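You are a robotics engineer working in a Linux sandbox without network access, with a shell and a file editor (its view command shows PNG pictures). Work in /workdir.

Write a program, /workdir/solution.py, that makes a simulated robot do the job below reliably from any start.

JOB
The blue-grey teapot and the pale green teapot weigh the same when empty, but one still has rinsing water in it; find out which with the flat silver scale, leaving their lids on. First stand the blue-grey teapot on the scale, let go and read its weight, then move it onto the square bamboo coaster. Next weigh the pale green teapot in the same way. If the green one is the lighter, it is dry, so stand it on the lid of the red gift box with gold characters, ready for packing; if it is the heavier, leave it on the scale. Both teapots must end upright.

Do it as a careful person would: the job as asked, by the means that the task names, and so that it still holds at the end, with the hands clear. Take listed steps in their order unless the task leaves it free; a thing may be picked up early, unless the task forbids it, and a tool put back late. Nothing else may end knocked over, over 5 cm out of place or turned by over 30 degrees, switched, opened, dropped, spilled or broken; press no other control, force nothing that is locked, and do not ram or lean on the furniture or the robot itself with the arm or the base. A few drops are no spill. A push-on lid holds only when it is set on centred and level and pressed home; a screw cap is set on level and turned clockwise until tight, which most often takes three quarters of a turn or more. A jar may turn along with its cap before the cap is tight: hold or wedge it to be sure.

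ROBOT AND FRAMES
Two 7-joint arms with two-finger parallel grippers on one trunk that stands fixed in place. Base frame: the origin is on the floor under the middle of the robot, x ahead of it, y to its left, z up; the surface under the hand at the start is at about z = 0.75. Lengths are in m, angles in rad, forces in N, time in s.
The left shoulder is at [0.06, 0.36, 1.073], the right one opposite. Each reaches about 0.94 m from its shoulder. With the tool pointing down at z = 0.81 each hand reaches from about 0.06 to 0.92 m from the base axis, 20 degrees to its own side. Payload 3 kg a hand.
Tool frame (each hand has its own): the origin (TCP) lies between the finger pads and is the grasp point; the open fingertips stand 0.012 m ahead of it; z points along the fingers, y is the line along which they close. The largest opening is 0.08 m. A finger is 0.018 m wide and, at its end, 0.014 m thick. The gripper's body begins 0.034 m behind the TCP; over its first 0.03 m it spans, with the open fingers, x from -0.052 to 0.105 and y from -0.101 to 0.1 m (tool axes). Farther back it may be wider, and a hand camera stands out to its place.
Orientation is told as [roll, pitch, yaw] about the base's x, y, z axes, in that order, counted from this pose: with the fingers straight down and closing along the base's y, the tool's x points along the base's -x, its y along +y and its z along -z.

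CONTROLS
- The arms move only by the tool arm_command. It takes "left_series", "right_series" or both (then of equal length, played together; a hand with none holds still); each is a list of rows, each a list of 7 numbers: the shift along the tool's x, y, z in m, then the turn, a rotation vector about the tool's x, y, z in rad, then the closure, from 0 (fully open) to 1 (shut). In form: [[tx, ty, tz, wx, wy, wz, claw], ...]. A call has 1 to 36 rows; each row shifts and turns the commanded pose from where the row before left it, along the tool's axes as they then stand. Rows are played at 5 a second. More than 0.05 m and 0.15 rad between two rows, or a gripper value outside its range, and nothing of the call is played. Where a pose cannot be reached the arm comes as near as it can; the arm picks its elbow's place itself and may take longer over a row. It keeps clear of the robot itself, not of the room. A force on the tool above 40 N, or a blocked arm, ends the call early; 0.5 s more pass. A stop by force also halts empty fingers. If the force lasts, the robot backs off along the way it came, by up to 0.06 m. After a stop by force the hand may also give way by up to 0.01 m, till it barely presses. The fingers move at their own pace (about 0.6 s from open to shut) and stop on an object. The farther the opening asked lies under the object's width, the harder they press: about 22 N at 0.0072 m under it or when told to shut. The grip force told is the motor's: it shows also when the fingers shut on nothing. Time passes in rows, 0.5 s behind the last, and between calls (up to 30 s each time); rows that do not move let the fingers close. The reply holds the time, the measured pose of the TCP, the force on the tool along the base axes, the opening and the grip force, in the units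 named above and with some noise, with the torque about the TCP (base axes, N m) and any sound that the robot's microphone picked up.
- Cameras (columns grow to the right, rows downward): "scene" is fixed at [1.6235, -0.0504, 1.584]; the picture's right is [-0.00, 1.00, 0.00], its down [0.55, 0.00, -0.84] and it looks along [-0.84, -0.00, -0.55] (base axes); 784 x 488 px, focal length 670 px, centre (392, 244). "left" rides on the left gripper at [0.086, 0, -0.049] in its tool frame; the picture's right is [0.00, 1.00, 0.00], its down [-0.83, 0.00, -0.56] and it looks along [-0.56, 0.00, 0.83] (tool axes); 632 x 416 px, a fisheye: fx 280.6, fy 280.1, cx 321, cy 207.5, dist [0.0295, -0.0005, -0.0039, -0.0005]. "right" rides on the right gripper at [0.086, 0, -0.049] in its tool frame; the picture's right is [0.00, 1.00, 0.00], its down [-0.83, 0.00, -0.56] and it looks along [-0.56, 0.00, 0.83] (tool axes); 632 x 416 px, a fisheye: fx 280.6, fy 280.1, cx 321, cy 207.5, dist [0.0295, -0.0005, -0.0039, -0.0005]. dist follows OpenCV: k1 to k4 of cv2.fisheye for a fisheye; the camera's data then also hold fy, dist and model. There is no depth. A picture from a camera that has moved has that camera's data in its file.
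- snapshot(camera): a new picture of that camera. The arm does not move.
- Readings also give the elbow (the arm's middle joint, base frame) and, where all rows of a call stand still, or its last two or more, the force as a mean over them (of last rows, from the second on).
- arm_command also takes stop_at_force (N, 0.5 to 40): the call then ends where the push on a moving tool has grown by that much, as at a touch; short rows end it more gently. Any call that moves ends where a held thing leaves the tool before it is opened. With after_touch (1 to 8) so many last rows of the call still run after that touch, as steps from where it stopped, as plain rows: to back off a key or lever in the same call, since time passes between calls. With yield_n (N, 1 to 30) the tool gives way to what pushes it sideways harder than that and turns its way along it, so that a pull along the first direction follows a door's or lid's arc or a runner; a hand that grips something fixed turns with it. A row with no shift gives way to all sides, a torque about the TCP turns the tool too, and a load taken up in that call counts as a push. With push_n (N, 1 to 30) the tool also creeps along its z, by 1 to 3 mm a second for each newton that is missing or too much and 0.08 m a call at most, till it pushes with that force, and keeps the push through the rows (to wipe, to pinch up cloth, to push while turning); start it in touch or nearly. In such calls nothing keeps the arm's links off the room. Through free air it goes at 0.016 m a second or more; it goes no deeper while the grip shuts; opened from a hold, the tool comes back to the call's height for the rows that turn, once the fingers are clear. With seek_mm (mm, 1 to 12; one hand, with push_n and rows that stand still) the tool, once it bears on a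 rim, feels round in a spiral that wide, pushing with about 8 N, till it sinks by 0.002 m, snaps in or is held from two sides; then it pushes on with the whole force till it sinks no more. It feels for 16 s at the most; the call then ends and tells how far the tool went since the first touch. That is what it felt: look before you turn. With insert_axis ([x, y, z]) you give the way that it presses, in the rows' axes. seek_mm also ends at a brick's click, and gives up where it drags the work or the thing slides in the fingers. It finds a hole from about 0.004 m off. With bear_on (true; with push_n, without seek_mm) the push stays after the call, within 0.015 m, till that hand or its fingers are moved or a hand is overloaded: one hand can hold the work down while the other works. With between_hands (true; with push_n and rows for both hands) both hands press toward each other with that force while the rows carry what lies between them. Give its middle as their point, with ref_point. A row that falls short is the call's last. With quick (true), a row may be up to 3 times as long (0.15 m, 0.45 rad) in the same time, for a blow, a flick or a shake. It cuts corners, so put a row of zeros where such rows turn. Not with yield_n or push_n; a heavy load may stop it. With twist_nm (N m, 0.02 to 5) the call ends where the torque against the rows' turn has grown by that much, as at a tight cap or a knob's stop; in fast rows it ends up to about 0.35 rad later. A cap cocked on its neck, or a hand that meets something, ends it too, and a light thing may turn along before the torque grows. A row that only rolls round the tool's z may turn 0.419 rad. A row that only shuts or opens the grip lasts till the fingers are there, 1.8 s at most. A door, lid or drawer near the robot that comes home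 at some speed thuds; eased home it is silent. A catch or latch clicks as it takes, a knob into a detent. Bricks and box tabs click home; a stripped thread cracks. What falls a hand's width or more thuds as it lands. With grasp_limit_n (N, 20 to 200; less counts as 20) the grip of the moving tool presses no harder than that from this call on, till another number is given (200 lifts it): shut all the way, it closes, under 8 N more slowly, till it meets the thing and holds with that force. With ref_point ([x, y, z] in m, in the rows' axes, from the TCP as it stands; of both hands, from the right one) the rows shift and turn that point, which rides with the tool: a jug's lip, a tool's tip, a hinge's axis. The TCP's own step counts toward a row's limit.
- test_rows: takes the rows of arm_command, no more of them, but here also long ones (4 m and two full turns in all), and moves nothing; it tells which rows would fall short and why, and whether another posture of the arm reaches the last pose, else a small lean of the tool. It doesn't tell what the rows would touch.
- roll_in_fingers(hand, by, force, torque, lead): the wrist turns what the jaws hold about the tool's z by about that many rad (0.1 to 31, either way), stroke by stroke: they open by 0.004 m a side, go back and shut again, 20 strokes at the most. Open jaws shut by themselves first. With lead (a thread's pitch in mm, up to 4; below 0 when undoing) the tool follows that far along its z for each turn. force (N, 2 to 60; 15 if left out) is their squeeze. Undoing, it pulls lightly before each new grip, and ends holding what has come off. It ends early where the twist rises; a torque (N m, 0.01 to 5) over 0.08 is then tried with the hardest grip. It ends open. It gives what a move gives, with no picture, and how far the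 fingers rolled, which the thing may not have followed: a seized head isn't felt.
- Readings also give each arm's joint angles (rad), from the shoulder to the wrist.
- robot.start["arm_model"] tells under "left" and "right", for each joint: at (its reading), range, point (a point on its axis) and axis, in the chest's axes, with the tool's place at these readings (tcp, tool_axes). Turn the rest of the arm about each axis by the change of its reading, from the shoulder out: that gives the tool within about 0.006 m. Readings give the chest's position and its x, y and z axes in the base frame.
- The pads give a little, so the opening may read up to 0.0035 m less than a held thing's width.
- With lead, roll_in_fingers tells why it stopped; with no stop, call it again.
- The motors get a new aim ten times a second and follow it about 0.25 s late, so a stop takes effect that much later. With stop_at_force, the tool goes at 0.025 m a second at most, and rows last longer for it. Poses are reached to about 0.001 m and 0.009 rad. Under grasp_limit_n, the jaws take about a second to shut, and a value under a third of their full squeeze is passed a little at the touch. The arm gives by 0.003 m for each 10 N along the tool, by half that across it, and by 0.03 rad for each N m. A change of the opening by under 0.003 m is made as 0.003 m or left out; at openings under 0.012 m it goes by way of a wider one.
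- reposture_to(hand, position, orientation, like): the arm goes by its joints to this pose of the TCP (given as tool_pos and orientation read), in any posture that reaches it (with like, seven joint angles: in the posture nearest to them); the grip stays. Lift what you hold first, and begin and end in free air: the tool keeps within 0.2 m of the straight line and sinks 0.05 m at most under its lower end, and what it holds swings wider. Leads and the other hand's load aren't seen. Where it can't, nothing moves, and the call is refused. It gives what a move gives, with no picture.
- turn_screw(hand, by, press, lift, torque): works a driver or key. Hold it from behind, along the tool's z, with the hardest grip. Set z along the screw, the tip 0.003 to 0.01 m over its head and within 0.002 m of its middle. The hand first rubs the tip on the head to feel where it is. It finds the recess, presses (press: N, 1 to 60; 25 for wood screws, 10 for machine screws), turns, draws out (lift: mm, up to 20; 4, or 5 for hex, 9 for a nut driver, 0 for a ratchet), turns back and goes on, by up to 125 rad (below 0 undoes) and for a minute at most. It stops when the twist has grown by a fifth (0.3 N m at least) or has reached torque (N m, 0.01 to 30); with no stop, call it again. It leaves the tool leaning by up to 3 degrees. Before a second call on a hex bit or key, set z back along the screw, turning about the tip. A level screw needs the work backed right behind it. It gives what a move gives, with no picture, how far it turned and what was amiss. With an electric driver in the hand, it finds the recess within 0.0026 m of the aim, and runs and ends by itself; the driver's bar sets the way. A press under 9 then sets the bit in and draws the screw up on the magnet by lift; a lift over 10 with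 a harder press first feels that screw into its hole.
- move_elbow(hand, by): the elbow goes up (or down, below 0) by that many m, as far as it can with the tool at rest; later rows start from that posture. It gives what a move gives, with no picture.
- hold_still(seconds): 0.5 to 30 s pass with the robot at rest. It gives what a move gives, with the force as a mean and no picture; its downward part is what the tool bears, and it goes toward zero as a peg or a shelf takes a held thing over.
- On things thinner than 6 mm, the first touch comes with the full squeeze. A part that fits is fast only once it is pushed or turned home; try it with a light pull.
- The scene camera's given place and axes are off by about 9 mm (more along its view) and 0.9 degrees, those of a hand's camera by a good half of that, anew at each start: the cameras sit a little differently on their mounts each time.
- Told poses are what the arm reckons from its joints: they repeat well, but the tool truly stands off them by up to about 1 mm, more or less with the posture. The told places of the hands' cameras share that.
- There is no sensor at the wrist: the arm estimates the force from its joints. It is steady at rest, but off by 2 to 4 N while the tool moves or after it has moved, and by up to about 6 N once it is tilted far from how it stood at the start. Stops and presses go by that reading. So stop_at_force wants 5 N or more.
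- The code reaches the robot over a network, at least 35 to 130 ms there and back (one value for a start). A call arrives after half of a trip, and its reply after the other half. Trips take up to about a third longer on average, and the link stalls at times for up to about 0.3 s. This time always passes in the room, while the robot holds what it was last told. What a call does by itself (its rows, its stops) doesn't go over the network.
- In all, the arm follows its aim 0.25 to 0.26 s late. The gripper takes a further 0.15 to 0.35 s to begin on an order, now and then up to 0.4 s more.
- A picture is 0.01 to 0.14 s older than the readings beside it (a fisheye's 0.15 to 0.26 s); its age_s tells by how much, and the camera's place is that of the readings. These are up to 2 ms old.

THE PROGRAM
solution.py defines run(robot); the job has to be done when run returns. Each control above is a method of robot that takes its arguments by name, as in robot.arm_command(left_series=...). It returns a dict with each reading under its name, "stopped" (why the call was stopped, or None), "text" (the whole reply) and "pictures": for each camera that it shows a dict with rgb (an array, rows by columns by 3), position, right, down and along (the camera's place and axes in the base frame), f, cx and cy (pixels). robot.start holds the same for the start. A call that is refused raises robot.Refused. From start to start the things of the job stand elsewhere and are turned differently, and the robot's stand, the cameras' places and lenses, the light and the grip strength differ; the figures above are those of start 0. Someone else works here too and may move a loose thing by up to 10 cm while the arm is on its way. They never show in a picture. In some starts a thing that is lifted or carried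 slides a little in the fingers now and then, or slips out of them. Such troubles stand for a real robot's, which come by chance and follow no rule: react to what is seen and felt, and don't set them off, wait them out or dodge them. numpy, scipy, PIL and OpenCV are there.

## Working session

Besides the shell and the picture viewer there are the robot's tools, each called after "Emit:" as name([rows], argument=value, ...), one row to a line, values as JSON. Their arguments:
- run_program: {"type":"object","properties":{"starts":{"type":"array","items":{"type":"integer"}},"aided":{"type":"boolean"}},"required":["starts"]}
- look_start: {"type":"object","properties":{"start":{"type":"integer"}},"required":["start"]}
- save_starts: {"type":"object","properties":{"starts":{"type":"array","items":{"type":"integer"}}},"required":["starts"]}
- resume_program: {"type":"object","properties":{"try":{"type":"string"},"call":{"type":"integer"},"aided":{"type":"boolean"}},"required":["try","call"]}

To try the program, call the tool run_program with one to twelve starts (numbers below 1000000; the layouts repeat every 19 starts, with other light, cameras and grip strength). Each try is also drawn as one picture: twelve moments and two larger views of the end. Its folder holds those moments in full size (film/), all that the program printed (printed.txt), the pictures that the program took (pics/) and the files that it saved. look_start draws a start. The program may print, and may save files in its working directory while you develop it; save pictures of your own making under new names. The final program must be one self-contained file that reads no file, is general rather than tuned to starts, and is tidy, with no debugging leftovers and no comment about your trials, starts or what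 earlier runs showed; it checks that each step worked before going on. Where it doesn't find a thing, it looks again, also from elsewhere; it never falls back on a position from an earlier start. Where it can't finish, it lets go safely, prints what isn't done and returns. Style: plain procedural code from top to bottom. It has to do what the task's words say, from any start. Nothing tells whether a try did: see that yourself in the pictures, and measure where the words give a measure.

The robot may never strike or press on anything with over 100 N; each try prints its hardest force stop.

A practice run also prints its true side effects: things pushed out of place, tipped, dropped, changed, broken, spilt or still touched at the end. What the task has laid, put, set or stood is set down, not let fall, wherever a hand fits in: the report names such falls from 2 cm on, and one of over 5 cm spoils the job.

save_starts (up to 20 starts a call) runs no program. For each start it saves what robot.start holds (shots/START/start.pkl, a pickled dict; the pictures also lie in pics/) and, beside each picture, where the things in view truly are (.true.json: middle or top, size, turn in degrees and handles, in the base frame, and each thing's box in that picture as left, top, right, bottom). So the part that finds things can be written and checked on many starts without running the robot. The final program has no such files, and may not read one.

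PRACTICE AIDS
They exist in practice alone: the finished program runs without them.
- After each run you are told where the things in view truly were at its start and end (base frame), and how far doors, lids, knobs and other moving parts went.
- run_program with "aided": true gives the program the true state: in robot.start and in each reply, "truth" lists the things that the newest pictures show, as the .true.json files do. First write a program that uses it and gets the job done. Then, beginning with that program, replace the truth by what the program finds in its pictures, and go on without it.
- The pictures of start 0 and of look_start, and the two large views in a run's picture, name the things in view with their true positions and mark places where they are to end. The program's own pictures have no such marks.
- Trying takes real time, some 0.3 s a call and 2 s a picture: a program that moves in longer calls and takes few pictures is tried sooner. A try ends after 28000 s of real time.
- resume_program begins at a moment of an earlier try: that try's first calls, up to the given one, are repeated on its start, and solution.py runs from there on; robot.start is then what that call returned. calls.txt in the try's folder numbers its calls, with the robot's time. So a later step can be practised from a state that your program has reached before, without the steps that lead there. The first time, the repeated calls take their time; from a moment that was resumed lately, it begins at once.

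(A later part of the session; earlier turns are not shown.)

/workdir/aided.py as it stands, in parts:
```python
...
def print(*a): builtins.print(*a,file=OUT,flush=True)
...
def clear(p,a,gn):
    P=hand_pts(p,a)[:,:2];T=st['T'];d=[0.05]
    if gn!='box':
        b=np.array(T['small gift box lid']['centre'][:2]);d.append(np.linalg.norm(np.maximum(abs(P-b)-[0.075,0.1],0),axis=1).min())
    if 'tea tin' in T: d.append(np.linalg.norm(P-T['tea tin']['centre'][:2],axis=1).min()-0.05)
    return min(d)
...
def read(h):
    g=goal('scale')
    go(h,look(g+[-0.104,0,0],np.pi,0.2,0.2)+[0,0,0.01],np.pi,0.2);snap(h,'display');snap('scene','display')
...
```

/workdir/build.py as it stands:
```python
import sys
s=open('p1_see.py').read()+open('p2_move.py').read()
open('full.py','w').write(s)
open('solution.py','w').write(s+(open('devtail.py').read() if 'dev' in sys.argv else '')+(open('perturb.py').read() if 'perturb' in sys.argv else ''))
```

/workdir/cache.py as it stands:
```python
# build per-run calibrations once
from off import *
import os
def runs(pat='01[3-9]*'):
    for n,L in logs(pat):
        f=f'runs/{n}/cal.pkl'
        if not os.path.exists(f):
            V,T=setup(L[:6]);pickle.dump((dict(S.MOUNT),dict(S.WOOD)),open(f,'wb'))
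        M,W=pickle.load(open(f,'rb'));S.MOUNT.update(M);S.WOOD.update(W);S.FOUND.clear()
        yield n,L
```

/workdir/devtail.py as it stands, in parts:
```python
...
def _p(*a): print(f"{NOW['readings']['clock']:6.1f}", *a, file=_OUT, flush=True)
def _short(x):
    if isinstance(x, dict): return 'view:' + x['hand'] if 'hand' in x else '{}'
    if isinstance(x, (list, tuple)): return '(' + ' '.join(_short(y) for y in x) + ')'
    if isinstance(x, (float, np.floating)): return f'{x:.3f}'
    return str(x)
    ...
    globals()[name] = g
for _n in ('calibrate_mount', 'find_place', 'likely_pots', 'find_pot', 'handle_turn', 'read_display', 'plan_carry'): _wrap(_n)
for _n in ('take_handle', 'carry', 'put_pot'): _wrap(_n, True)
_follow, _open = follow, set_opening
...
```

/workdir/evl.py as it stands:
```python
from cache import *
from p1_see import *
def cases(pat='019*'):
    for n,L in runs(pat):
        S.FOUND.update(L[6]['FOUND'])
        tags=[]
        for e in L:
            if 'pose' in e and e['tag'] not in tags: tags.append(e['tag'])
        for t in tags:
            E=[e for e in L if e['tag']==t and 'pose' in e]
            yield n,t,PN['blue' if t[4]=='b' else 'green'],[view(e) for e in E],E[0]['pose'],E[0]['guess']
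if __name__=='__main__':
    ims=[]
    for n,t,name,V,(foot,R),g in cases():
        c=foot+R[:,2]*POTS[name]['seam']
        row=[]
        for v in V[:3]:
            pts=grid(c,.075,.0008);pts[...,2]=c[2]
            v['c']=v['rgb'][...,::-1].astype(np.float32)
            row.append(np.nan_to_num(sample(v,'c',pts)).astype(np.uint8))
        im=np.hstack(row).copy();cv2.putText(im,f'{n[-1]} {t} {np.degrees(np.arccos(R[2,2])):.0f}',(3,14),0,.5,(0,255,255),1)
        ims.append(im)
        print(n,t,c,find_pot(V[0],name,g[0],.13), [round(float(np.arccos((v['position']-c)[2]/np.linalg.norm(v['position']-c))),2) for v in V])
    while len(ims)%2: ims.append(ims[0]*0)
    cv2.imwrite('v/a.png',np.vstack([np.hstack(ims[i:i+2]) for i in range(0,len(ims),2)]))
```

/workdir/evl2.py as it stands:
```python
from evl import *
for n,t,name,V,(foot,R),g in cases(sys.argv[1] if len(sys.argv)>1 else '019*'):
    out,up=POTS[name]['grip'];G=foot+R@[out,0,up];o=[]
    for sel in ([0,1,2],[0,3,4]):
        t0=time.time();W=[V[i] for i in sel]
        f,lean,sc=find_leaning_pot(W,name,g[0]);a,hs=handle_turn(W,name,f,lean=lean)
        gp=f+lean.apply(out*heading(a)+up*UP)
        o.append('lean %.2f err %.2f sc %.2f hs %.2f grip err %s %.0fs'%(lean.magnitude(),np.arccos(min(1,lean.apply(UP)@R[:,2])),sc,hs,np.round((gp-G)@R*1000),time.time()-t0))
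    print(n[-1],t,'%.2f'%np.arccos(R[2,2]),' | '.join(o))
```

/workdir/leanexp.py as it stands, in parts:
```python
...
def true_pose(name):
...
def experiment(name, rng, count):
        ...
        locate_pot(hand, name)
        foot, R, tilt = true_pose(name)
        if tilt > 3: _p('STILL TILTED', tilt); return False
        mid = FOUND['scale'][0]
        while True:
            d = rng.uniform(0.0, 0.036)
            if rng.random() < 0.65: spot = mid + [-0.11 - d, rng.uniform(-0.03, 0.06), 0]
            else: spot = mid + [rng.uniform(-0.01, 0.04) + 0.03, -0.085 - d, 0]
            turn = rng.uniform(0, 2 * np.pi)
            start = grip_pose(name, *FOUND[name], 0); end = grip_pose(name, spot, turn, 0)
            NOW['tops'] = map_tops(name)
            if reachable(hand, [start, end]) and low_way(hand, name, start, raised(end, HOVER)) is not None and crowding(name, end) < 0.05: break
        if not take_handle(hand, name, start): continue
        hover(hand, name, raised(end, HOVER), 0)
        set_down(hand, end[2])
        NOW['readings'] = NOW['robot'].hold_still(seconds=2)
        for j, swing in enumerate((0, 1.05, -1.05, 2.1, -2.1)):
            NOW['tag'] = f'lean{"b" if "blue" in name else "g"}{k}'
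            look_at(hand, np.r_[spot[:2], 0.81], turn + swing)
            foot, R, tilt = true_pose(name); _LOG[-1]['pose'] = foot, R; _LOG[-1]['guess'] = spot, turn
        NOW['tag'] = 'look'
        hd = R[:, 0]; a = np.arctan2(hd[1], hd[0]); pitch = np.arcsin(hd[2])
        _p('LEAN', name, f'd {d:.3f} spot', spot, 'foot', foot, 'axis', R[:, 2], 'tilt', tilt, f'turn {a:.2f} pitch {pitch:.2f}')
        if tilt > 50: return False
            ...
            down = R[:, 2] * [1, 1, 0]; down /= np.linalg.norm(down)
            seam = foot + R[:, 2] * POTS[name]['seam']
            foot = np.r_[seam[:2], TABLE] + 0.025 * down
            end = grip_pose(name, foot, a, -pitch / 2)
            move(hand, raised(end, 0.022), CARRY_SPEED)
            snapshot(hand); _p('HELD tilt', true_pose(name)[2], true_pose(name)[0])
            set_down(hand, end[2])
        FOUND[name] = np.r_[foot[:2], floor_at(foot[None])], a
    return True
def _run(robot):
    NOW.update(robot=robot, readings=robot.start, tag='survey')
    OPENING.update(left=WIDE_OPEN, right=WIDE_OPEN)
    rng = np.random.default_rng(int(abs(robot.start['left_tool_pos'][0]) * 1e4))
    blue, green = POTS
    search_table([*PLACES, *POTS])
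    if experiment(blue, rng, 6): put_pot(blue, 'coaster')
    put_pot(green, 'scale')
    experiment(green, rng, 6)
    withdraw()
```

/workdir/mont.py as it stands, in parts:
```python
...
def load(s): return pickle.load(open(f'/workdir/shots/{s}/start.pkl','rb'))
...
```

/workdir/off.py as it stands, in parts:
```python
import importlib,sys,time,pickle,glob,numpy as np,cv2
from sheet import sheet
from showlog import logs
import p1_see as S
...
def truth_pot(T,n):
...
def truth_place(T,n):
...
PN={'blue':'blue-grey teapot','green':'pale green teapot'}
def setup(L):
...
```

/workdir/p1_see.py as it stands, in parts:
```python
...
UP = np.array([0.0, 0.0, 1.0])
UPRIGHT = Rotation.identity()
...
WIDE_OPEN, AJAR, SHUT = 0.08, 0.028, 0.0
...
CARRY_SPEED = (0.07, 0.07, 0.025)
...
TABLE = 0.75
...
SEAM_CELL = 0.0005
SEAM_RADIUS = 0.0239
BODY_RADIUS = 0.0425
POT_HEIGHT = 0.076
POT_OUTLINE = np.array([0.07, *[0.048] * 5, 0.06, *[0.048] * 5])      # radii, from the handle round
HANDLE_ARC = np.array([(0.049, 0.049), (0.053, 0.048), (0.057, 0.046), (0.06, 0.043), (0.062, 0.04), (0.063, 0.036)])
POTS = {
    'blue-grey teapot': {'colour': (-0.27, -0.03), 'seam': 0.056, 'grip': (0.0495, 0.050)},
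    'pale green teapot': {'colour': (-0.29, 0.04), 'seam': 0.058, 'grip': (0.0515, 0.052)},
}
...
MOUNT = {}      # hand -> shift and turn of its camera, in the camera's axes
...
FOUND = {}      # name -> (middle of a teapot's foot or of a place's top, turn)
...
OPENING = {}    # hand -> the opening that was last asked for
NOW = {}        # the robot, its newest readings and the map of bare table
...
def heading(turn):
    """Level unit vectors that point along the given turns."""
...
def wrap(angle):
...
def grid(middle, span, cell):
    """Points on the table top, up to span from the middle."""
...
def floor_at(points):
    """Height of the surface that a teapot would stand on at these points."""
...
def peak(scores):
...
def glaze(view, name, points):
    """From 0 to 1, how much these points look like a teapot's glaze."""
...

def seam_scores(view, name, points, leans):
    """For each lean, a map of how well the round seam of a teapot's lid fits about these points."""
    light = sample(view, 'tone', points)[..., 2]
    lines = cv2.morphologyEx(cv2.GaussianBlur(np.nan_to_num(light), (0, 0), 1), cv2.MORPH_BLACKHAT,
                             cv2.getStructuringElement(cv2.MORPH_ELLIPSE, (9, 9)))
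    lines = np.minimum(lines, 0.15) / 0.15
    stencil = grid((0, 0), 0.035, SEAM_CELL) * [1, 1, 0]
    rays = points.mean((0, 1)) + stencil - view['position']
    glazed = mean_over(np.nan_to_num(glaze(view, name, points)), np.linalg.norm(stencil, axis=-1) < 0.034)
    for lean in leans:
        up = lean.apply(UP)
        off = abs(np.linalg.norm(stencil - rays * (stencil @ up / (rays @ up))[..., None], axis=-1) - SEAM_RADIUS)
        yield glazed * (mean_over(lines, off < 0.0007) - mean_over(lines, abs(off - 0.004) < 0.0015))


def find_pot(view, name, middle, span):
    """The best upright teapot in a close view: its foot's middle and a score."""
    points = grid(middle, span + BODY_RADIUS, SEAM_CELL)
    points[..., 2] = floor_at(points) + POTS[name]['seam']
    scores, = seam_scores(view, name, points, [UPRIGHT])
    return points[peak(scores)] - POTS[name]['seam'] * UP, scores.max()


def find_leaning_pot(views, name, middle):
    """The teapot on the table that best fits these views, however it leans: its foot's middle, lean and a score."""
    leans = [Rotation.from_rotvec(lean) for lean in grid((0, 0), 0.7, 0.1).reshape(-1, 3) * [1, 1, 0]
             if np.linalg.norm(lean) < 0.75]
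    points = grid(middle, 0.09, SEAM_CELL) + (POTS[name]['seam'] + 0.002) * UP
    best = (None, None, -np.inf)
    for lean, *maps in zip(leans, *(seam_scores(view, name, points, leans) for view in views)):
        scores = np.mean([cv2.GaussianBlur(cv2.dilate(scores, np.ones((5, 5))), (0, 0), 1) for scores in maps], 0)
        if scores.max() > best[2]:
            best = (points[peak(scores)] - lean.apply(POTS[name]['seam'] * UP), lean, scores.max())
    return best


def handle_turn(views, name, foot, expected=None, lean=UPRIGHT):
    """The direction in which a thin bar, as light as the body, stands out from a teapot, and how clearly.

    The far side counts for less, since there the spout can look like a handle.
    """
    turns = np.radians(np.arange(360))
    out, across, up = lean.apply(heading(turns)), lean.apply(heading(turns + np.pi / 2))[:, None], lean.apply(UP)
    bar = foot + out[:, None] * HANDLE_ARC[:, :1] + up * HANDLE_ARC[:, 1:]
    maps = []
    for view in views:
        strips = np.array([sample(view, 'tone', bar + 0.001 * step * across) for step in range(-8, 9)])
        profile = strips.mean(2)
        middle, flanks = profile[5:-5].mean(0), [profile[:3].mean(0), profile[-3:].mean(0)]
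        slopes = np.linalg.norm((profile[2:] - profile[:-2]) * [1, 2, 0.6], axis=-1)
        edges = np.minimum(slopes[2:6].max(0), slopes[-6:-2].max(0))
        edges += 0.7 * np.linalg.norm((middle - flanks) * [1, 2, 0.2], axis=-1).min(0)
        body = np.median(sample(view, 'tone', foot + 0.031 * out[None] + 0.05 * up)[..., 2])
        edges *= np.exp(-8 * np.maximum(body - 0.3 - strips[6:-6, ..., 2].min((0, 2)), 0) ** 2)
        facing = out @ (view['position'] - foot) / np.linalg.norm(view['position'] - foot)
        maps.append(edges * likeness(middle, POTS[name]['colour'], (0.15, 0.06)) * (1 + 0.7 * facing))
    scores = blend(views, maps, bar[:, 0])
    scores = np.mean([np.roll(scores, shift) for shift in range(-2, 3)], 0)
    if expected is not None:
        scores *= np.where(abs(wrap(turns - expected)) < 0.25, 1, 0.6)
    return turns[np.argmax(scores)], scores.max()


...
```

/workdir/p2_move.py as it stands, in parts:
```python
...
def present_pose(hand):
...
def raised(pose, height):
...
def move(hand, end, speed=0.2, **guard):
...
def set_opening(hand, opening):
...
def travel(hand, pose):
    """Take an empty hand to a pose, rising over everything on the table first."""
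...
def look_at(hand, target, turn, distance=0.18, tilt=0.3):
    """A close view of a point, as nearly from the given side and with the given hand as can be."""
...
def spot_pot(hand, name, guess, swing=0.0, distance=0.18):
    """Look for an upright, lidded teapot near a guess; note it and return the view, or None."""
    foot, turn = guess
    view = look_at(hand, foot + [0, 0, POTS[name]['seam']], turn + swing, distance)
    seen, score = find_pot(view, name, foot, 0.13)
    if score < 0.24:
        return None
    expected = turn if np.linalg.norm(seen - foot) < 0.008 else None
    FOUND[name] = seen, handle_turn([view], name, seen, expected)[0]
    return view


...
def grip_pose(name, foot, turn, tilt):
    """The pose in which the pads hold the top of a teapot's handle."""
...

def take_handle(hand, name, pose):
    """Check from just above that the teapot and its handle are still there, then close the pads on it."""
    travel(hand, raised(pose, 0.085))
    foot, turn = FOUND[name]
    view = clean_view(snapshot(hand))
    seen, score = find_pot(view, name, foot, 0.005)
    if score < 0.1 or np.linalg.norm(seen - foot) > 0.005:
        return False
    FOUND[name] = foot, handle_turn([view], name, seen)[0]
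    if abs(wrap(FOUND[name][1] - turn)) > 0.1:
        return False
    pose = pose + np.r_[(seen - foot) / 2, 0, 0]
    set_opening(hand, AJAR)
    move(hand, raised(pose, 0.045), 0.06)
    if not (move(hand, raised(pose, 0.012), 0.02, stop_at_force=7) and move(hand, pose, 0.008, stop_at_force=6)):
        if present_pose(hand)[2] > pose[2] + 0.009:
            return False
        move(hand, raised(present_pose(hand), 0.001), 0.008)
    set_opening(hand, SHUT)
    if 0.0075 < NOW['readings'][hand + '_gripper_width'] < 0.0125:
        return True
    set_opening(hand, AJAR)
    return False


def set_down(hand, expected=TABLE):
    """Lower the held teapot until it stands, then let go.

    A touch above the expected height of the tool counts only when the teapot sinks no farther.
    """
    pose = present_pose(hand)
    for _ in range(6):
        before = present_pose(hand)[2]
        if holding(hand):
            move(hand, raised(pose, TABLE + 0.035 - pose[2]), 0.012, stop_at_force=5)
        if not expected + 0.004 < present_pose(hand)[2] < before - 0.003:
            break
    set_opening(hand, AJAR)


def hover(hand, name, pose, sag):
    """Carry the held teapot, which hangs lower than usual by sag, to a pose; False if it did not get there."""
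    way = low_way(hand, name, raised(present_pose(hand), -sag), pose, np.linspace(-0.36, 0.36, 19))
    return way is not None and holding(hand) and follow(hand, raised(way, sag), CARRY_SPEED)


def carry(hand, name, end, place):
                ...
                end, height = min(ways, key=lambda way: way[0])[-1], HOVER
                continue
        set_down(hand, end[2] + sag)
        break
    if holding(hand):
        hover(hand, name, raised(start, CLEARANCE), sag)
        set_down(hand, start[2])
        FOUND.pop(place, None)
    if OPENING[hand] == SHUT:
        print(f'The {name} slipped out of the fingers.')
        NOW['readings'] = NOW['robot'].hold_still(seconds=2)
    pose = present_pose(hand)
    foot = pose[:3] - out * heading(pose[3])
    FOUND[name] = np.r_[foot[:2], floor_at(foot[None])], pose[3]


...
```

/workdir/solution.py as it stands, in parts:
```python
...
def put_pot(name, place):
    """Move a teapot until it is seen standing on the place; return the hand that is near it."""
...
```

```bash
cd /workdir && python - <<'E'
s=open('p1_see.py').read()
a=s.index('def find_leaning_pot(');b=s.index('def handle_turn(')
s=s[:a]+'''def leans(step):
    """Turns about level axes, this far apart, by which a teapot may lean."""
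    turns = grid((0, 0), 0.75, step).reshape(-1, 3) * [1, 1, 0]
    return Rotation.from_rotvec(turns[np.linalg.norm(turns, axis=1) < 0.76])


def find_leaning_pot(views, name, middle):
    """The teapot that best fits these views, however it leans: its foot's middle, its lean and a score.

    The lid's seam gives the place, and the outline of the body under it gives the lean.
    """
    seam = POTS[name]['seam']
    points = grid(middle, 0.12, SEAM_CELL) + (seam + 0.002) * UP
    scores = np.max([np.mean([cv2.GaussianBlur(cv2.dilate(scores, np.ones((5, 5))), (0, 0), 1) for scores in maps], 0)
                     for maps in zip(*(seam_scores(view, name, points, leans(0.23)) for view in views))], 0)
    lid = points[peak(scores)]
    around = grid(lid, 0.07, 0.001) + (lid[2] - TABLE) * UP
    options = leans(0.05)
    fits = np.zeros(len(options))
    for view in views:
        like = np.nan_to_num(glaze(view, name, around))
        for index, axes in enumerate(options.as_matrix()):
            eye = ((view['position'] - lid) @ axes + seam / 2 * UP) / BODY_AXES
            rays = (around - view['position']) @ axes / BODY_AXES
            off = np.linalg.norm(np.cross(eye, rays), axis=-1) / np.linalg.norm(rays, axis=-1)
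            fits[index] += like[abs(off - 0.95) < 0.05].mean() - like[abs(off - 1.05) < 0.05].mean()
    lean = options[int(np.argmax(fits))]
    return lid - lean.apply(seam * UP), lean, scores.max()


'''+s[b:]
s=s.replace("POT_HEIGHT = 0.076\n","BODY_AXES = np.array([BODY_RADIUS, BODY_RADIUS, 0.034])\nPOT_HEIGHT = 0.076\n")
s=s.replace("""        scores *= np.where(abs(wrap(turns - expected)) < 0.25, 1, 0.6)
""","""        scores *= np.where(abs(wrap(turns - expected)) < 0.25, 1, 0.6)
""")
open('p1_see.py','w').write(s)
E
python evl2.py
```

```text
0 leanb0 0.35 lean 0.30 err 0.06 sc 0.37 hs 0.18 grip err [-2.  1. -2.] 5s | lean 0.30 err 0.10 sc 0.31 hs 0.16 grip err [ 1.  1. -2.] 5s
0 leanb1 0.38 lean 0.35 err 0.07 sc 0.36 hs 0.17 grip err [-2. -0. -0.] 5s | lean 0.40 err 0.07 sc 0.44 hs 0.17 grip err [ 1. -1.  1.] 5s
0 leanb2 0.59 lean 0.72 err 0.18 sc 0.31 hs 0.06 grip err [-97. -10.   8.] 5s | lean 0.74 err 0.17 sc 0.28 hs 0.07 grip err [-96.  -9.   8.] 5s
0 leanb3 0.02 lean 0.11 err 0.09 sc 0.50 hs 0.16 grip err [-1.  1. -2.] 6s | lean 0.07 err 0.06 sc 0.46 hs 0.13 grip err [-1.  0. -1.] 5s
0 leanb4 0.48 lean 0.55 err 0.07 sc 0.46 hs 0.08 grip err [-1.  1. -6.] 5s | lean 0.60 err 0.12 sc 0.44 hs 0.09 grip err [-1.  1. -8.] 5s
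0 leanb5 0.02 lean 0.05 err 0.05 sc 0.58 hs 0.19 grip err [-2. -1. -1.] 5s | lean 0.05 err 0.05 sc 0.53 hs 0.19 grip err [-1.  2. -0.] 5s
8 leanb0 0.70 lean 0.75 err 0.06 sc 0.35 hs 0.13 grip err [-1.  1.  4.] 6s | lean 0.75 err 0.05 sc 0.40 hs 0.11 grip err [-1.  2.  4.] 5s
8 leanb1 0.70 lean 0.75 err 0.08 sc 0.43 hs 0.10 grip err [-99.   3.   3.] 5s | lean 0.75 err 0.08 sc 0.42 hs 0.07 grip err [-95. -19.   3.] 5s
8 leanb2 0.63 lean 0.70 err 0.07 sc 0.41 hs 0.08 grip err [-16.  36.  -3.] 5s | lean 0.65 err 0.03 sc 0.39 hs 0.05 grip err [ 0.  2. -2.] 5s
8 leanb3 0.47 lean 0.55 err 0.08 sc 0.45 hs 0.08 grip err [-1.  2. -7.] 6s | lean 0.55 err 0.08 sc 0.44 hs 0.11 grip err [-99.  -8.   1.] 8s
8 leanb4 0.31 lean 0.30 err 0.01 sc 0.51 hs 0.13 grip err [-2.  1. -3.] 8s | lean 0.35 err 0.04 sc 0.45 hs 0.14 grip err [-1.  1. -4.] 9s
8 leanb5 0.67 lean 0.72 err 0.08 sc 0.40 hs 0.17 grip err [-1. -4.  3.] 9s | lean 0.67 err 0.06 sc 0.40 hs 0.15 grip err [-0. -3.  2.] 8s
8 leang0 0.03 lean 0.00 err 0.03 sc 0.50 hs 0.19 grip err [2. 0. 2.] 8s | lean 0.00 err 0.03 sc 0.51 hs 0.18 grip err [ 1. -0.  2.] 7s
8 leang1 0.52 lean 0.45 err 0.09 sc 0.40 hs 0.17 grip err [ 0. -2. -4.] 7s | lean 0.50 err 0.06 sc 0.37 hs 0.17 grip err [-0. -1. -1.] 7s
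8 leang2 0.68 lean 0.66 err 0.03 sc 0.31 hs 0.15 grip err [ 0. -1. -0.] 7s | lean 0.66 err 0.03 sc 0.31 hs 0.13 grip err [ 1. -0. -0.] 7s
```

```bash
cd /workdir && cat > evl3.py <<'E'
from evl import *
import os
D=[]
for n,t,name,V,(foot,R),g in cases(sys.argv[1] if len(sys.argv)>1 else '019*'):
    D.append((n,t,name,V,foot,R,g,find_leaning_pot(V[:3],name,g[0]),dict(S.MOUNT)))
pickle.dump(D,open('/tmp/lean.pkl','wb'))
E
python evl3.py; cat > evl4.py <<'E'
from evl import *
ims=[]
for n,t,name,V,foot,R,g,(f,lean,sc),M in pickle.load(open('/tmp/lean.pkl','rb')):
    S.MOUNT.update(M);out,up=POTS[name]['grip'];G=foot+R@[out,0,up];o=[]
    h=lean.inv().apply(R[:,0]);tr=np.arctan2(h[1],h[0])
    for W in ([V[0]],[V[1]],[V[2]],V[:3]):
        for ex in (None,g[1]):
            a,hs=handle_turn(W,name,f,ex,lean)
            o.append('%4.0f/%2.0f'%(np.degrees(wrap(a-tr)),hs*100))
        o.append('|')
    print(n[-1],t,'pitch %5.2f guess err %3.0f'%(np.arcsin(R[2,0]),np.degrees(wrap(g[1]-tr))),' '.join(o))
E
python evl4.py
```

```text
0 leanb0 pitch  0.26 guess err -12   -1/26   -1/26 |   -5/14   -5/14 |    2/27    2/27 |   -0/18   -0/18 |
0 leanb1 pitch  0.28 guess err   4   -1/22   -1/22 |   -3/15   -3/15 |    2/24    2/24 |    0/17    0/17 |
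0 leanb2 pitch -0.46 guess err   4 -169/ 8 -169/ 5 | -128/ 8   -1/ 6 | -151/ 8 -151/ 5 | -169/ 6   -2/ 4 |
0 leanb3 pitch -0.01 guess err  -7   -0/20   -0/20 |   -2/16   -2/16 |    3/20    3/20 |   -0/16   -0/16 |
0 leanb4 pitch -0.48 guess err  -1    1/16    1/16 |   -5/13   -5/13 |    6/11    6/11 |    0/ 8    0/ 8 |
0 leanb5 pitch  0.00 guess err  75   -4/16   -4/ 9 |   -4/16   -4/10 |   -1/28   -1/17 |   -1/19   -1/12 |
8 leanb0 pitch  0.70 guess err   0    6/17    6/17 |    0/12    0/12 |    1/16    1/16 |    1/13    1/13 |
8 leanb1 pitch -0.44 guess err   5 -166/11 -166/ 6 |  176/19  176/12 | -139/15 -139/ 9 |  176/10  176/ 6 |
8 leanb2 pitch -0.43 guess err  -2  163/11    7/ 8 |    5/10    5/10 |   46/ 6    9/ 5 |   47/ 8    5/ 6 |
8 leanb3 pitch -0.47 guess err   0    1/15    1/15 |   -3/10   -3/10 |    6/10    6/10 |    2/ 8    2/ 8 |
8 leanb4 pitch -0.31 guess err   2    1/20    1/20 |   -3/13   -3/13 |    3/16    3/16 |    1/13    1/13 |
8 leanb5 pitch  0.17 guess err  35   -3/21   -3/13 |   -4/16   -4/10 |   -4/16   -4/10 |   -3/17   -3/10 |
8 leang0 pitch  0.01 guess err  -5    0/20    0/20 |   -1/19   -1/19 |    2/23    2/23 |    0/19    0/19 |
8 leang1 pitch  0.45 guess err  15   -1/18    2/14 |   -2/24   -2/14 |    4/19    4/19 |   -1/17    2/14 |
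8 leang2 pitch  0.13 guess err -30   -2/19   -2/12 |   -6/13   -6/ 8 |   -3/15   -3/ 9 |   -3/15   -3/ 9 |
```

```bash
cd /workdir && for s in 0 8; do grep -A8 "LEAN" runs/019_start$s/out.txt | grep -E "LEAN|opening 0.0 |stopped" | cut -c1-150 | sed 's/spot.*tilt/tilt/; s/F \[.*stopped/stopped/'; done
```

```text
 102.6 LEAN blue-grey teapot d 0.027 tilt 17 turn 1.09 pitch 0.
 119.9    opening 0.0 0.0094 22.0 [0.7019, 0.135, 0.8159]
 125.6    move left [0.7092 0.1115 0.785 ] at [0.7095, 0.1106, 0.8018] w 0.0094 stopped in row 11 (left hand): the force on the to
 196.7 LEAN blue-grey teapot d 0.026 tilt 18 turn 0.58 pitch 0.28
 216.7    opening 0.0 0.0095 21.6 [0.5385, 0.2639, 0.8183]
 222.4    move left [0.513  0.2709 0.785 ] at [0.5133, 0.2703, 0.8031] w 0.0095 stopped in row 11 (left hand): the force on the t
 290.0 LEAN blue-grey teapot d 0.002 tilt 31 turn 2.02 pitch -0
 305.5    opening 0.0 0.0095 21.7 [0.4782, 0.3226, 0.7816]
 312.8    move left [0.4497 0.3376 0.785 ] at [0.4504, 0.3381, 0.7984] w 0.0095 stopped in row 13 (left hand): the force on the to
 381.3 LEAN blue-grey teapot d 0.033 tilt 0 turn -1.92 pitch -0
 448.1 LEAN blue-grey teapot d 0.009 tilt 27 turn 3.04 pitch -0
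 464.2    opening 0.0 0.0094 22.0 [0.4571, 0.2737, 0.7816]
 469.9    move left [0.4247 0.2739 0.785 ] at [0.4237, 0.274, 0.8153] w 0.0094 stopped in row 5 (left hand): the force on the too
 471.3    move left [0.4247 0.2739 0.785 ] at [0.4243, 0.2739, 0.8122] w 0.0094 stopped in row 4 (left hand): the force on the to
 531.7 LEAN blue-grey teapot d 0.022 tilt 0 turn 2.99 pitch 0.0
 106.5 LEAN blue-grey teapot d 0.001 tilt 38 turn -0.14 pitch 0
 126.3    opening 0.0 0.0093 42.8 [0.5446, 0.1564, 0.8351]
 132.7    move left [0.5259 0.1529 0.785 ] at [0.5262, 0.1528, 0.7998] w 0.0093 stopped in row 12 (left hand): the force on the too
 207.1 LEAN blue-grey teapot d 0.005 tilt 36 turn 2.24 pitch -0
 222.8    opening 0.0 0.0105 42.7 [0.4763, 0.1796, 0.7837]
 225.0    move left [0.4445 0.18   0.822 ] at [0.448, 0.1799, 0.8179] w 0.0 stopped in row 9 (left hand): the held thing left the to
 301.1 LEAN blue-grey teapot d 0.009 tilt 33 turn -2.35 pitch -
 317.0    opening 0.0 0.0093 42.8 [0.6382, 0.0153, 0.7834]
 324.1    move left [ 0.6386 -0.0144  0.785 ] at [0.6388, -0.0145, 0.8014] w 0.009 stopped in row 12 (left hand): the force on the 
 397.2 LEAN blue-grey teapot d 0.019 tilt 26 turn 3.10 pitch -0
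 412.8    opening 0.0 0.009 42.8 [0.4572, 0.1543, 0.7825]
 419.7    move left [0.4237 0.1535 0.785 ] at [0.4233, 0.1543, 0.8018] w 0.009 stopped in row 11 (left hand): the force on the too
 484.2 LEAN blue-grey teapot d 0.027 tilt 16 turn -2.92 pitch -
 499.6    opening 0.0 0.009 42.7 [0.451, 0.1795, 0.7907]
 505.5    move left [0.4223 0.1788 0.785 ] at [0.4225, 0.1789, 0.8089] w 0.009 stopped in row 8 (left hand): the force on the tool
 506.4    move left [0.4223 0.1788 0.785 ] at [0.4223, 0.1788, 0.8086] w 0.009 stopped in row 2 (left hand): the force on the tool
 580.0 LEAN blue-grey teapot d 0.008 tilt 33 turn 1.04 pitch 0.
 594.2    opening 0.0 0.0093 43.1 [0.5236, 0.2255, 0.8118]
 599.8    move left [0.4962 0.2349 0.785 ] at [0.4965, 0.2345, 0.8017] w 0.0093 stopped in row 11 (left hand): the force on the to
 808.9 LEAN pale green teapot d 0.031 tilt 0 turn -2.39 pitch 0
 886.2 LEAN pale green teapot d 0.011 tilt 26 turn 2.02 pitch 0
 901.0    opening 0.0 0.009 42.8 [0.6799, 0.0877, 0.8289]
 906.9    move left [0.6744 0.0635 0.785 ] at [0.6745, 0.0632, 0.8056] w 0.009 stopped in row 11 (left hand): the force on the too
 989.3 LEAN pale green teapot d 0.011 tilt 33 turn -1.25 pitch 
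```

```bash
cd /workdir && cat > evx.py <<'E'
from cache import *
from p1_see import *
R=[]
for n,L in runs('01[3-8]*'):
    r={'blue':[],'green':[]}
    for i,e in enumerate(L):
        if e['tag']!='look_at' or i+1>=len(L): continue
        S.FOUND.clear();S.FOUND.update(L[i+1]['FOUND'])
        for k in PN:
            if PN[k] not in S.FOUND or PN[k] not in e['FOUND'] or S.FOUND[PN[k]] is e['FOUND'][PN[k]]: continue
            f=S.FOUND[PN[k]][0]
            if np.array_equal(f,e['FOUND'][PN[k]][0]) and S.FOUND[PN[k]][1]==e['FOUND'][PN[k]][1]: continue
            v=view(e)
            if np.linalg.norm((v['position']-f)[:2])>.12: continue
            pts=grid(f,.025,.002)+(f[2]-TABLE+POTS[PN[k]]['seam'])*UP
            g={q:np.nanmean(glaze(v,PN[q],pts)) for q in PN}
            r[k].append(g['green' if k=='blue' else 'blue']/g[k])
    print(n[-3:],*[f"{k[0]} {max(x):.2f}" for k,x in r.items() if x],end=' | ')
E
python evx.py
```

```text
t20 b 0.46 g 0.30 | t24 b 0.43 g 0.34 | t32 b 0.42 g 0.34 | t34 b 0.40 g 0.37 | t35 b 0.36 g 0.38 | t38 b 0.46 g 0.34 | t40 b 0.43 g 0.42 | t41 b 0.45 g 0.40 | t42 b 0.40 g 0.32 | t44 b 0.42 g 0.34 | t45 b 0.42 g 0.31 | t46 b 0.46 g 0.43 | t47 b 0.44 g 0.35 | t48 b 0.39 g 0.36 | t49 b 0.45 g 0.32 | t50 b 0.48 g 0.39 | t52 b 0.36 | t32 b 0.42 g 0.34 | t38 b 0.46 g 0.31 | t48 b 0.40 g 0.39 | t52 b 0.37 g 0.35 | t55 b 0.45 g 0.33 | t56 b 0.40 g 0.32 | t57 b 0.46 g 0.31 | t58 b 0.44 g 0.31 | 100 b 0.45 g 0.33 | 101 b 0.45 g 0.36 | 102 b 0.40 g 0.40 | 103 b 0.43 g 0.37 | 104 b 0.44 g 0.34 | 105 b 0.38 g 0.39 | 106 b 0.47 g 0.30 | 107 b 0.45 g 0.44 | 108 b 0.46 g 0.35 | 109 b 0.47 g 0.32 | 110 b 0.44 g 0.35 | 111 b 0.39 g 0.38 | 
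```

```bash
cd /workdir && python - <<'E'
s=open('p1_see.py').read()
s=s.replace('''def find_pot(view, name, middle, span):
    """The best upright teapot in a close view: its foot's middle and a score."""
    points = grid(middle, span + BODY_RADIUS, SEAM_CELL)
    points[..., 2] = floor_at(points) + POTS[name]['seam']
    scores, =''','''def find_pot(view, name, middle, span):
    """The best upright teapot in a close view: its foot's middle and a score."""
    points = lid_level(name, middle, span + BODY_RADIUS)
    scores, =''')
s=s.replace('''def seam_scores(view, name, points, leans):
''','''def lid_level(name, middle, span):
    """A fine grid of points at the height of the lid of a teapot that stands there."""
    points = grid(middle, span, SEAM_CELL)
    points[..., 2] = floor_at(points) + POTS[name]['seam']
    return points


def seam_scores(view, name, points, leans):
''')
s=s.replace("    points = grid(middle, 0.12, SEAM_CELL) + (seam + 0.002) * UP\n","    points = lid_level(name, middle, 0.13)\n")
s=s.replace("def leans(step):","def possible_leans(step):").replace("leans(0.23)","possible_leans(0.23)").replace("options = leans(0.05)","options = possible_leans(0.05)")
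s=s.replace('''    scores = np.max([np.mean([cv2.GaussianBlur(cv2.dilate(scores, np.ones((5, 5))), (0, 0), 1) for scores in maps], 0)
                     for maps in zip(*(seam_scores(view, name, points, possible_leans(0.23)) for view in views))], 0)
''','''    scores = 0
    for maps in zip(*(seam_scores(view, name, points, possible_leans(0.23)) for view in views)):
        agreement = np.mean([cv2.dilate(one, np.ones((5, 5))) for one in maps], 0)
        scores = np.maximum(scores, cv2.GaussianBlur(agreement, (0, 0), 1))
''')
s=s.replace("def handle_turn(views, name, foot, expected=None, lean=UPRIGHT):","def handle_turn(views, name, foot, expected=None, within=np.pi, lean=UPRIGHT):")
s=s.replace("""        scores *= np.where(abs(wrap(turns - expected)) < 0.25, 1, 0.6)
""","""        off = abs(wrap(turns - expected))
        scores *= np.where(off < 0.25, 1, 0.6) * (off <= within)
""")
s=s.replace("    The far side counts for less, since there the spout can look like a handle.\n","    The far side counts for less, since there the spout can look like a handle. An expected direction\n    counts for more, and only directions within the given angle of it count at all.\n")
open('p1_see.py','w').write(s)

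s=open('p2_move.py').read()
s=s.replace('''    seen, score = find_pot(view, name, foot, 0.13)
    if score < 0.24:
        return None
''','''    seen, score = find_pot(view, name, foot, 0.13)
    rival, = POTS.keys() - {name}
    if score < max(LEAST_SEAM, find_pot(view, rival, seen, 0.005)[1]):
        return None
''')
s=s.replace("foot + [0, 0, POTS[name]['seam']], turn + swing, distance)","foot + POTS[name]['seam'] * UP, turn + swing, distance)")
s=s.replace('''    pose = pose + np.r_[(seen - foot) / 2, 0, 0]
    set_opening(hand, AJAR)
    move(hand, raised(pose, 0.045), 0.06)
''','''    return close_on_handle(hand, pose + np.r_[(seen - foot) / 2, 0, 0])


def close_on_handle(hand, pose):
    """Lower the pads from above to this pose and shut them; False if they then hold no handle."""
    set_opening(hand, AJAR)
    move(hand, raised(pose, 0.045), 0.06)
''')
a=s.index('def take_handle(');b=s.index('def close_on_handle(');c=s.index('def set_down(')
s=s[:a]+s[b:c]+s[a:b]+s[c:]
s=s.replace('''def hover(hand, name, pose, sag):''','''def stand_up(hand, name):
    """See from three sides how a fallen teapot has landed; while it leans on something, draw it off and level it."""
    out, up = POTS[name]['grip']
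    for _ in range(4):
        foot, turn = FOUND[name]
        views = [look_at(hand, foot + POTS[name]['seam'] * UP, turn + swing) for swing in (-1, 1, 0)]
        foot, lean, score = find_leaning_pot(views, name, foot)
        if score < LEAST_SEAM or lean.magnitude() < 0.15:
            return
        hand = views[-1]['hand']
        handle, axis = lean.apply([heading(handle_turn(views, name, foot, turn, 1.3, lean)[0]), UP])
        grip = np.r_[foot + out * handle + up * axis, np.arctan2(handle[1], handle[0]), np.arcsin(handle[2]) / 2]
        spot = foot + POTS[name]['seam'] * axis + 0.025 * heading(np.arctan2(axis[1], axis[0]))
        FOUND[name] = np.r_[spot[:2], floor_at(spot[None])], grip[3]
        level = grip_pose(name, *FOUND[name], -grip[4])
        travel(hand, raised(grip, 0.085))
        if close_on_handle(hand, grip):
            move(hand, raised(level, 0.022), CARRY_SPEED)
            set_down(hand, level[2])


def hover(hand, name, pose, sag):''')
s=s.replace('''    if OPENING[hand] == SHUT:
        print(f'The {name} slipped out of the fingers.')
        NOW['readings'] = NOW['robot'].hold_still(seconds=2)
    pose = present_pose(hand)
    foot = pose[:3] - out * heading(pose[3])
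    FOUND[name] = np.r_[foot[:2], floor_at(foot[None])], pose[3]
''','''    pose = present_pose(hand)
    foot = pose[:3] - out * heading(pose[3])
    FOUND[name] = np.r_[foot[:2], floor_at(foot[None])], pose[3]
    if OPENING[hand] == SHUT:
        print(f'The {name} slipped out of the fingers.')
        stand_up(hand, name)
''')
open('p2_move.py','w').write(s)
s=open('p1_see.py').read()
s=s.replace("SEAM_RADIUS = 0.0239\n","SEAM_RADIUS = 0.0239\nLEAST_SEAM = 0.24       # the score from which a lid's seam counts as seen\n")
open('p1_see.py','w').write(s)
E
sed -i 's/handle_turn(W,name,f,lean=lean)/handle_turn(W,name,f,g[1],1.3,lean)/; s/for sel in (\[0,1,2\],\[0,3,4\])/for sel in ([0,1,2],)/' evl2.py; python evl2.py; grep -n -A16 "^def set_down" p2_move.py
```

```text
0 leanb0 0.35 lean 0.30 err 0.06 sc 0.38 hs 0.17 grip err [-3.  1. -4.] 8s
0 leanb1 0.38 lean 0.35 err 0.07 sc 0.35 hs 0.15 grip err [-3.  1. -2.] 8s
0 leanb2 0.59 lean 0.72 err 0.18 sc 0.31 hs 0.04 grip err [  1.  -1. -11.] 8s
0 leanb3 0.02 lean 0.07 err 0.06 sc 0.53 hs 0.15 grip err [-2.  1. -3.] 8s
0 leanb4 0.48 lean 0.55 err 0.07 sc 0.44 hs 0.08 grip err [-0.  2. -7.] 8s
0 leanb5 0.02 lean 0.05 err 0.03 sc 0.61 hs 0.13 grip err [-1. -1.  0.] 8s
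8 leanb0 0.70 lean 0.75 err 0.05 sc 0.35 hs 0.12 grip err [-3.  3.  3.] 8s
8 leanb1 0.70 lean 0.75 err 0.08 sc 0.42 hs 0.03 grip err [ 1.  1. -6.] 8s
8 leanb2 0.63 lean 0.70 err 0.10 sc 0.41 hs 0.07 grip err [-0.  5. -6.] 8s
8 leanb3 0.47 lean 0.55 err 0.08 sc 0.43 hs 0.08 grip err [-0.  2. -9.] 8s
8 leanb4 0.31 lean 0.30 err 0.01 sc 0.51 hs 0.12 grip err [-2.  2. -5.] 9s
8 leanb5 0.67 lean 0.72 err 0.08 sc 0.42 hs 0.10 grip err [-1. -2.  2.] 8s
8 leang0 0.03 lean 0.00 err 0.03 sc 0.51 hs 0.18 grip err [ 1.  1. -0.] 8s
8 leang1 0.52 lean 0.45 err 0.09 sc 0.39 hs 0.12 grip err [-1.  1. -5.] 8s
8 leang2 0.68 lean 0.66 err 0.03 sc 0.32 hs 0.08 grip err [-0. -2. -2.] 8s
380:def set_down(hand, expected=TABLE):
381-    """Lower the held teapot until it stands, then let go.
382-
383-    A touch above the expected height of the tool counts only when the teapot sinks no farther.
384-    """
385-    pose = present_pose(hand)
386-    for _ in range(6):
387-        before = present_pose(hand)[2]
388-        if holding(hand):
389-            move(hand, raised(pose, TABLE + 0.035 - pose[2]), 0.012, stop_at_force=5)
390-        if not expected + 0.004 < present_pose(hand)[2] < before - 0.003:
391-            break
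392-    set_opening(hand, AJAR)
393-
394-
395-def stand_up(hand, name):
396-    """See from three sides how a fallen teapot has landed; while it leans on something, draw it off and level it."""
```

```bash
cd /workdir && python - <<'E'
s=open('p1_see.py').read()
s=s.replace("    points = lid_level(name, middle, 0.13)\n","    points = lid_level(name, middle, 0.13) + 0.003 * UP\n")
open('p1_see.py','w').write(s)
s=open('devtail.py').read()
s=s.replace("'find_pot', 'handle_turn',","'find_pot', 'find_leaning_pot', 'handle_turn',").replace("('take_handle', 'carry', 'put_pot')","('take_handle', 'carry', 'put_pot', 'stand_up')")
s=s.replace("    if isinstance(x, dict):","    if isinstance(x, Rotation): return 'lean' + str(x.as_rotvec())\n    if isinstance(x, dict):")
open('devtail.py','w').write(s)
s=open('leanexp.py').read()
a=s.index("        set_down(hand, end[2])\n        NOW['readings']");b=s.index("    return True\ndef _run")
s=s[:a]+'''        if k % 2: set_down(hand, end[2])
        else:
            move(hand, raised(end, 0.018), 0.025); set_opening(hand, AJAR)
        FOUND[name] = spot, turn
        NOW['tag'] = f'lean{"b" if "blue" in name else "g"}{k}'
        n0 = len(_LOG)
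        _p('LEAN', name, f'd {d:.3f} spot', spot, f'turn {turn:.2f}')
        stand_up(hand, name)
        for e in _LOG[n0:]: e['guess'] = spot, turn
        _p('AFTER', true_pose(name)[2], 'views', len(_LOG) - n0)
'''+s[b:]
s=s.replace("if experiment(blue, rng, 6): put_pot(blue, 'coaster')","if experiment(blue, rng, 5): put_pot(blue, 'coaster')").replace("experiment(green, rng, 6)","experiment(green, rng, 5)")
s=s.replace("turn = rng.uniform(0, 2 * np.pi)\n","turn = rng.uniform(0, 2 * np.pi) if rng.random() < 0.5 else np.pi + rng.uniform(-0.6, 0.6)\n")
open('leanexp.py','w').write(s)
E
python build.py dev && cat leanexp.py >> solution.py
```

```text
(no output)
```

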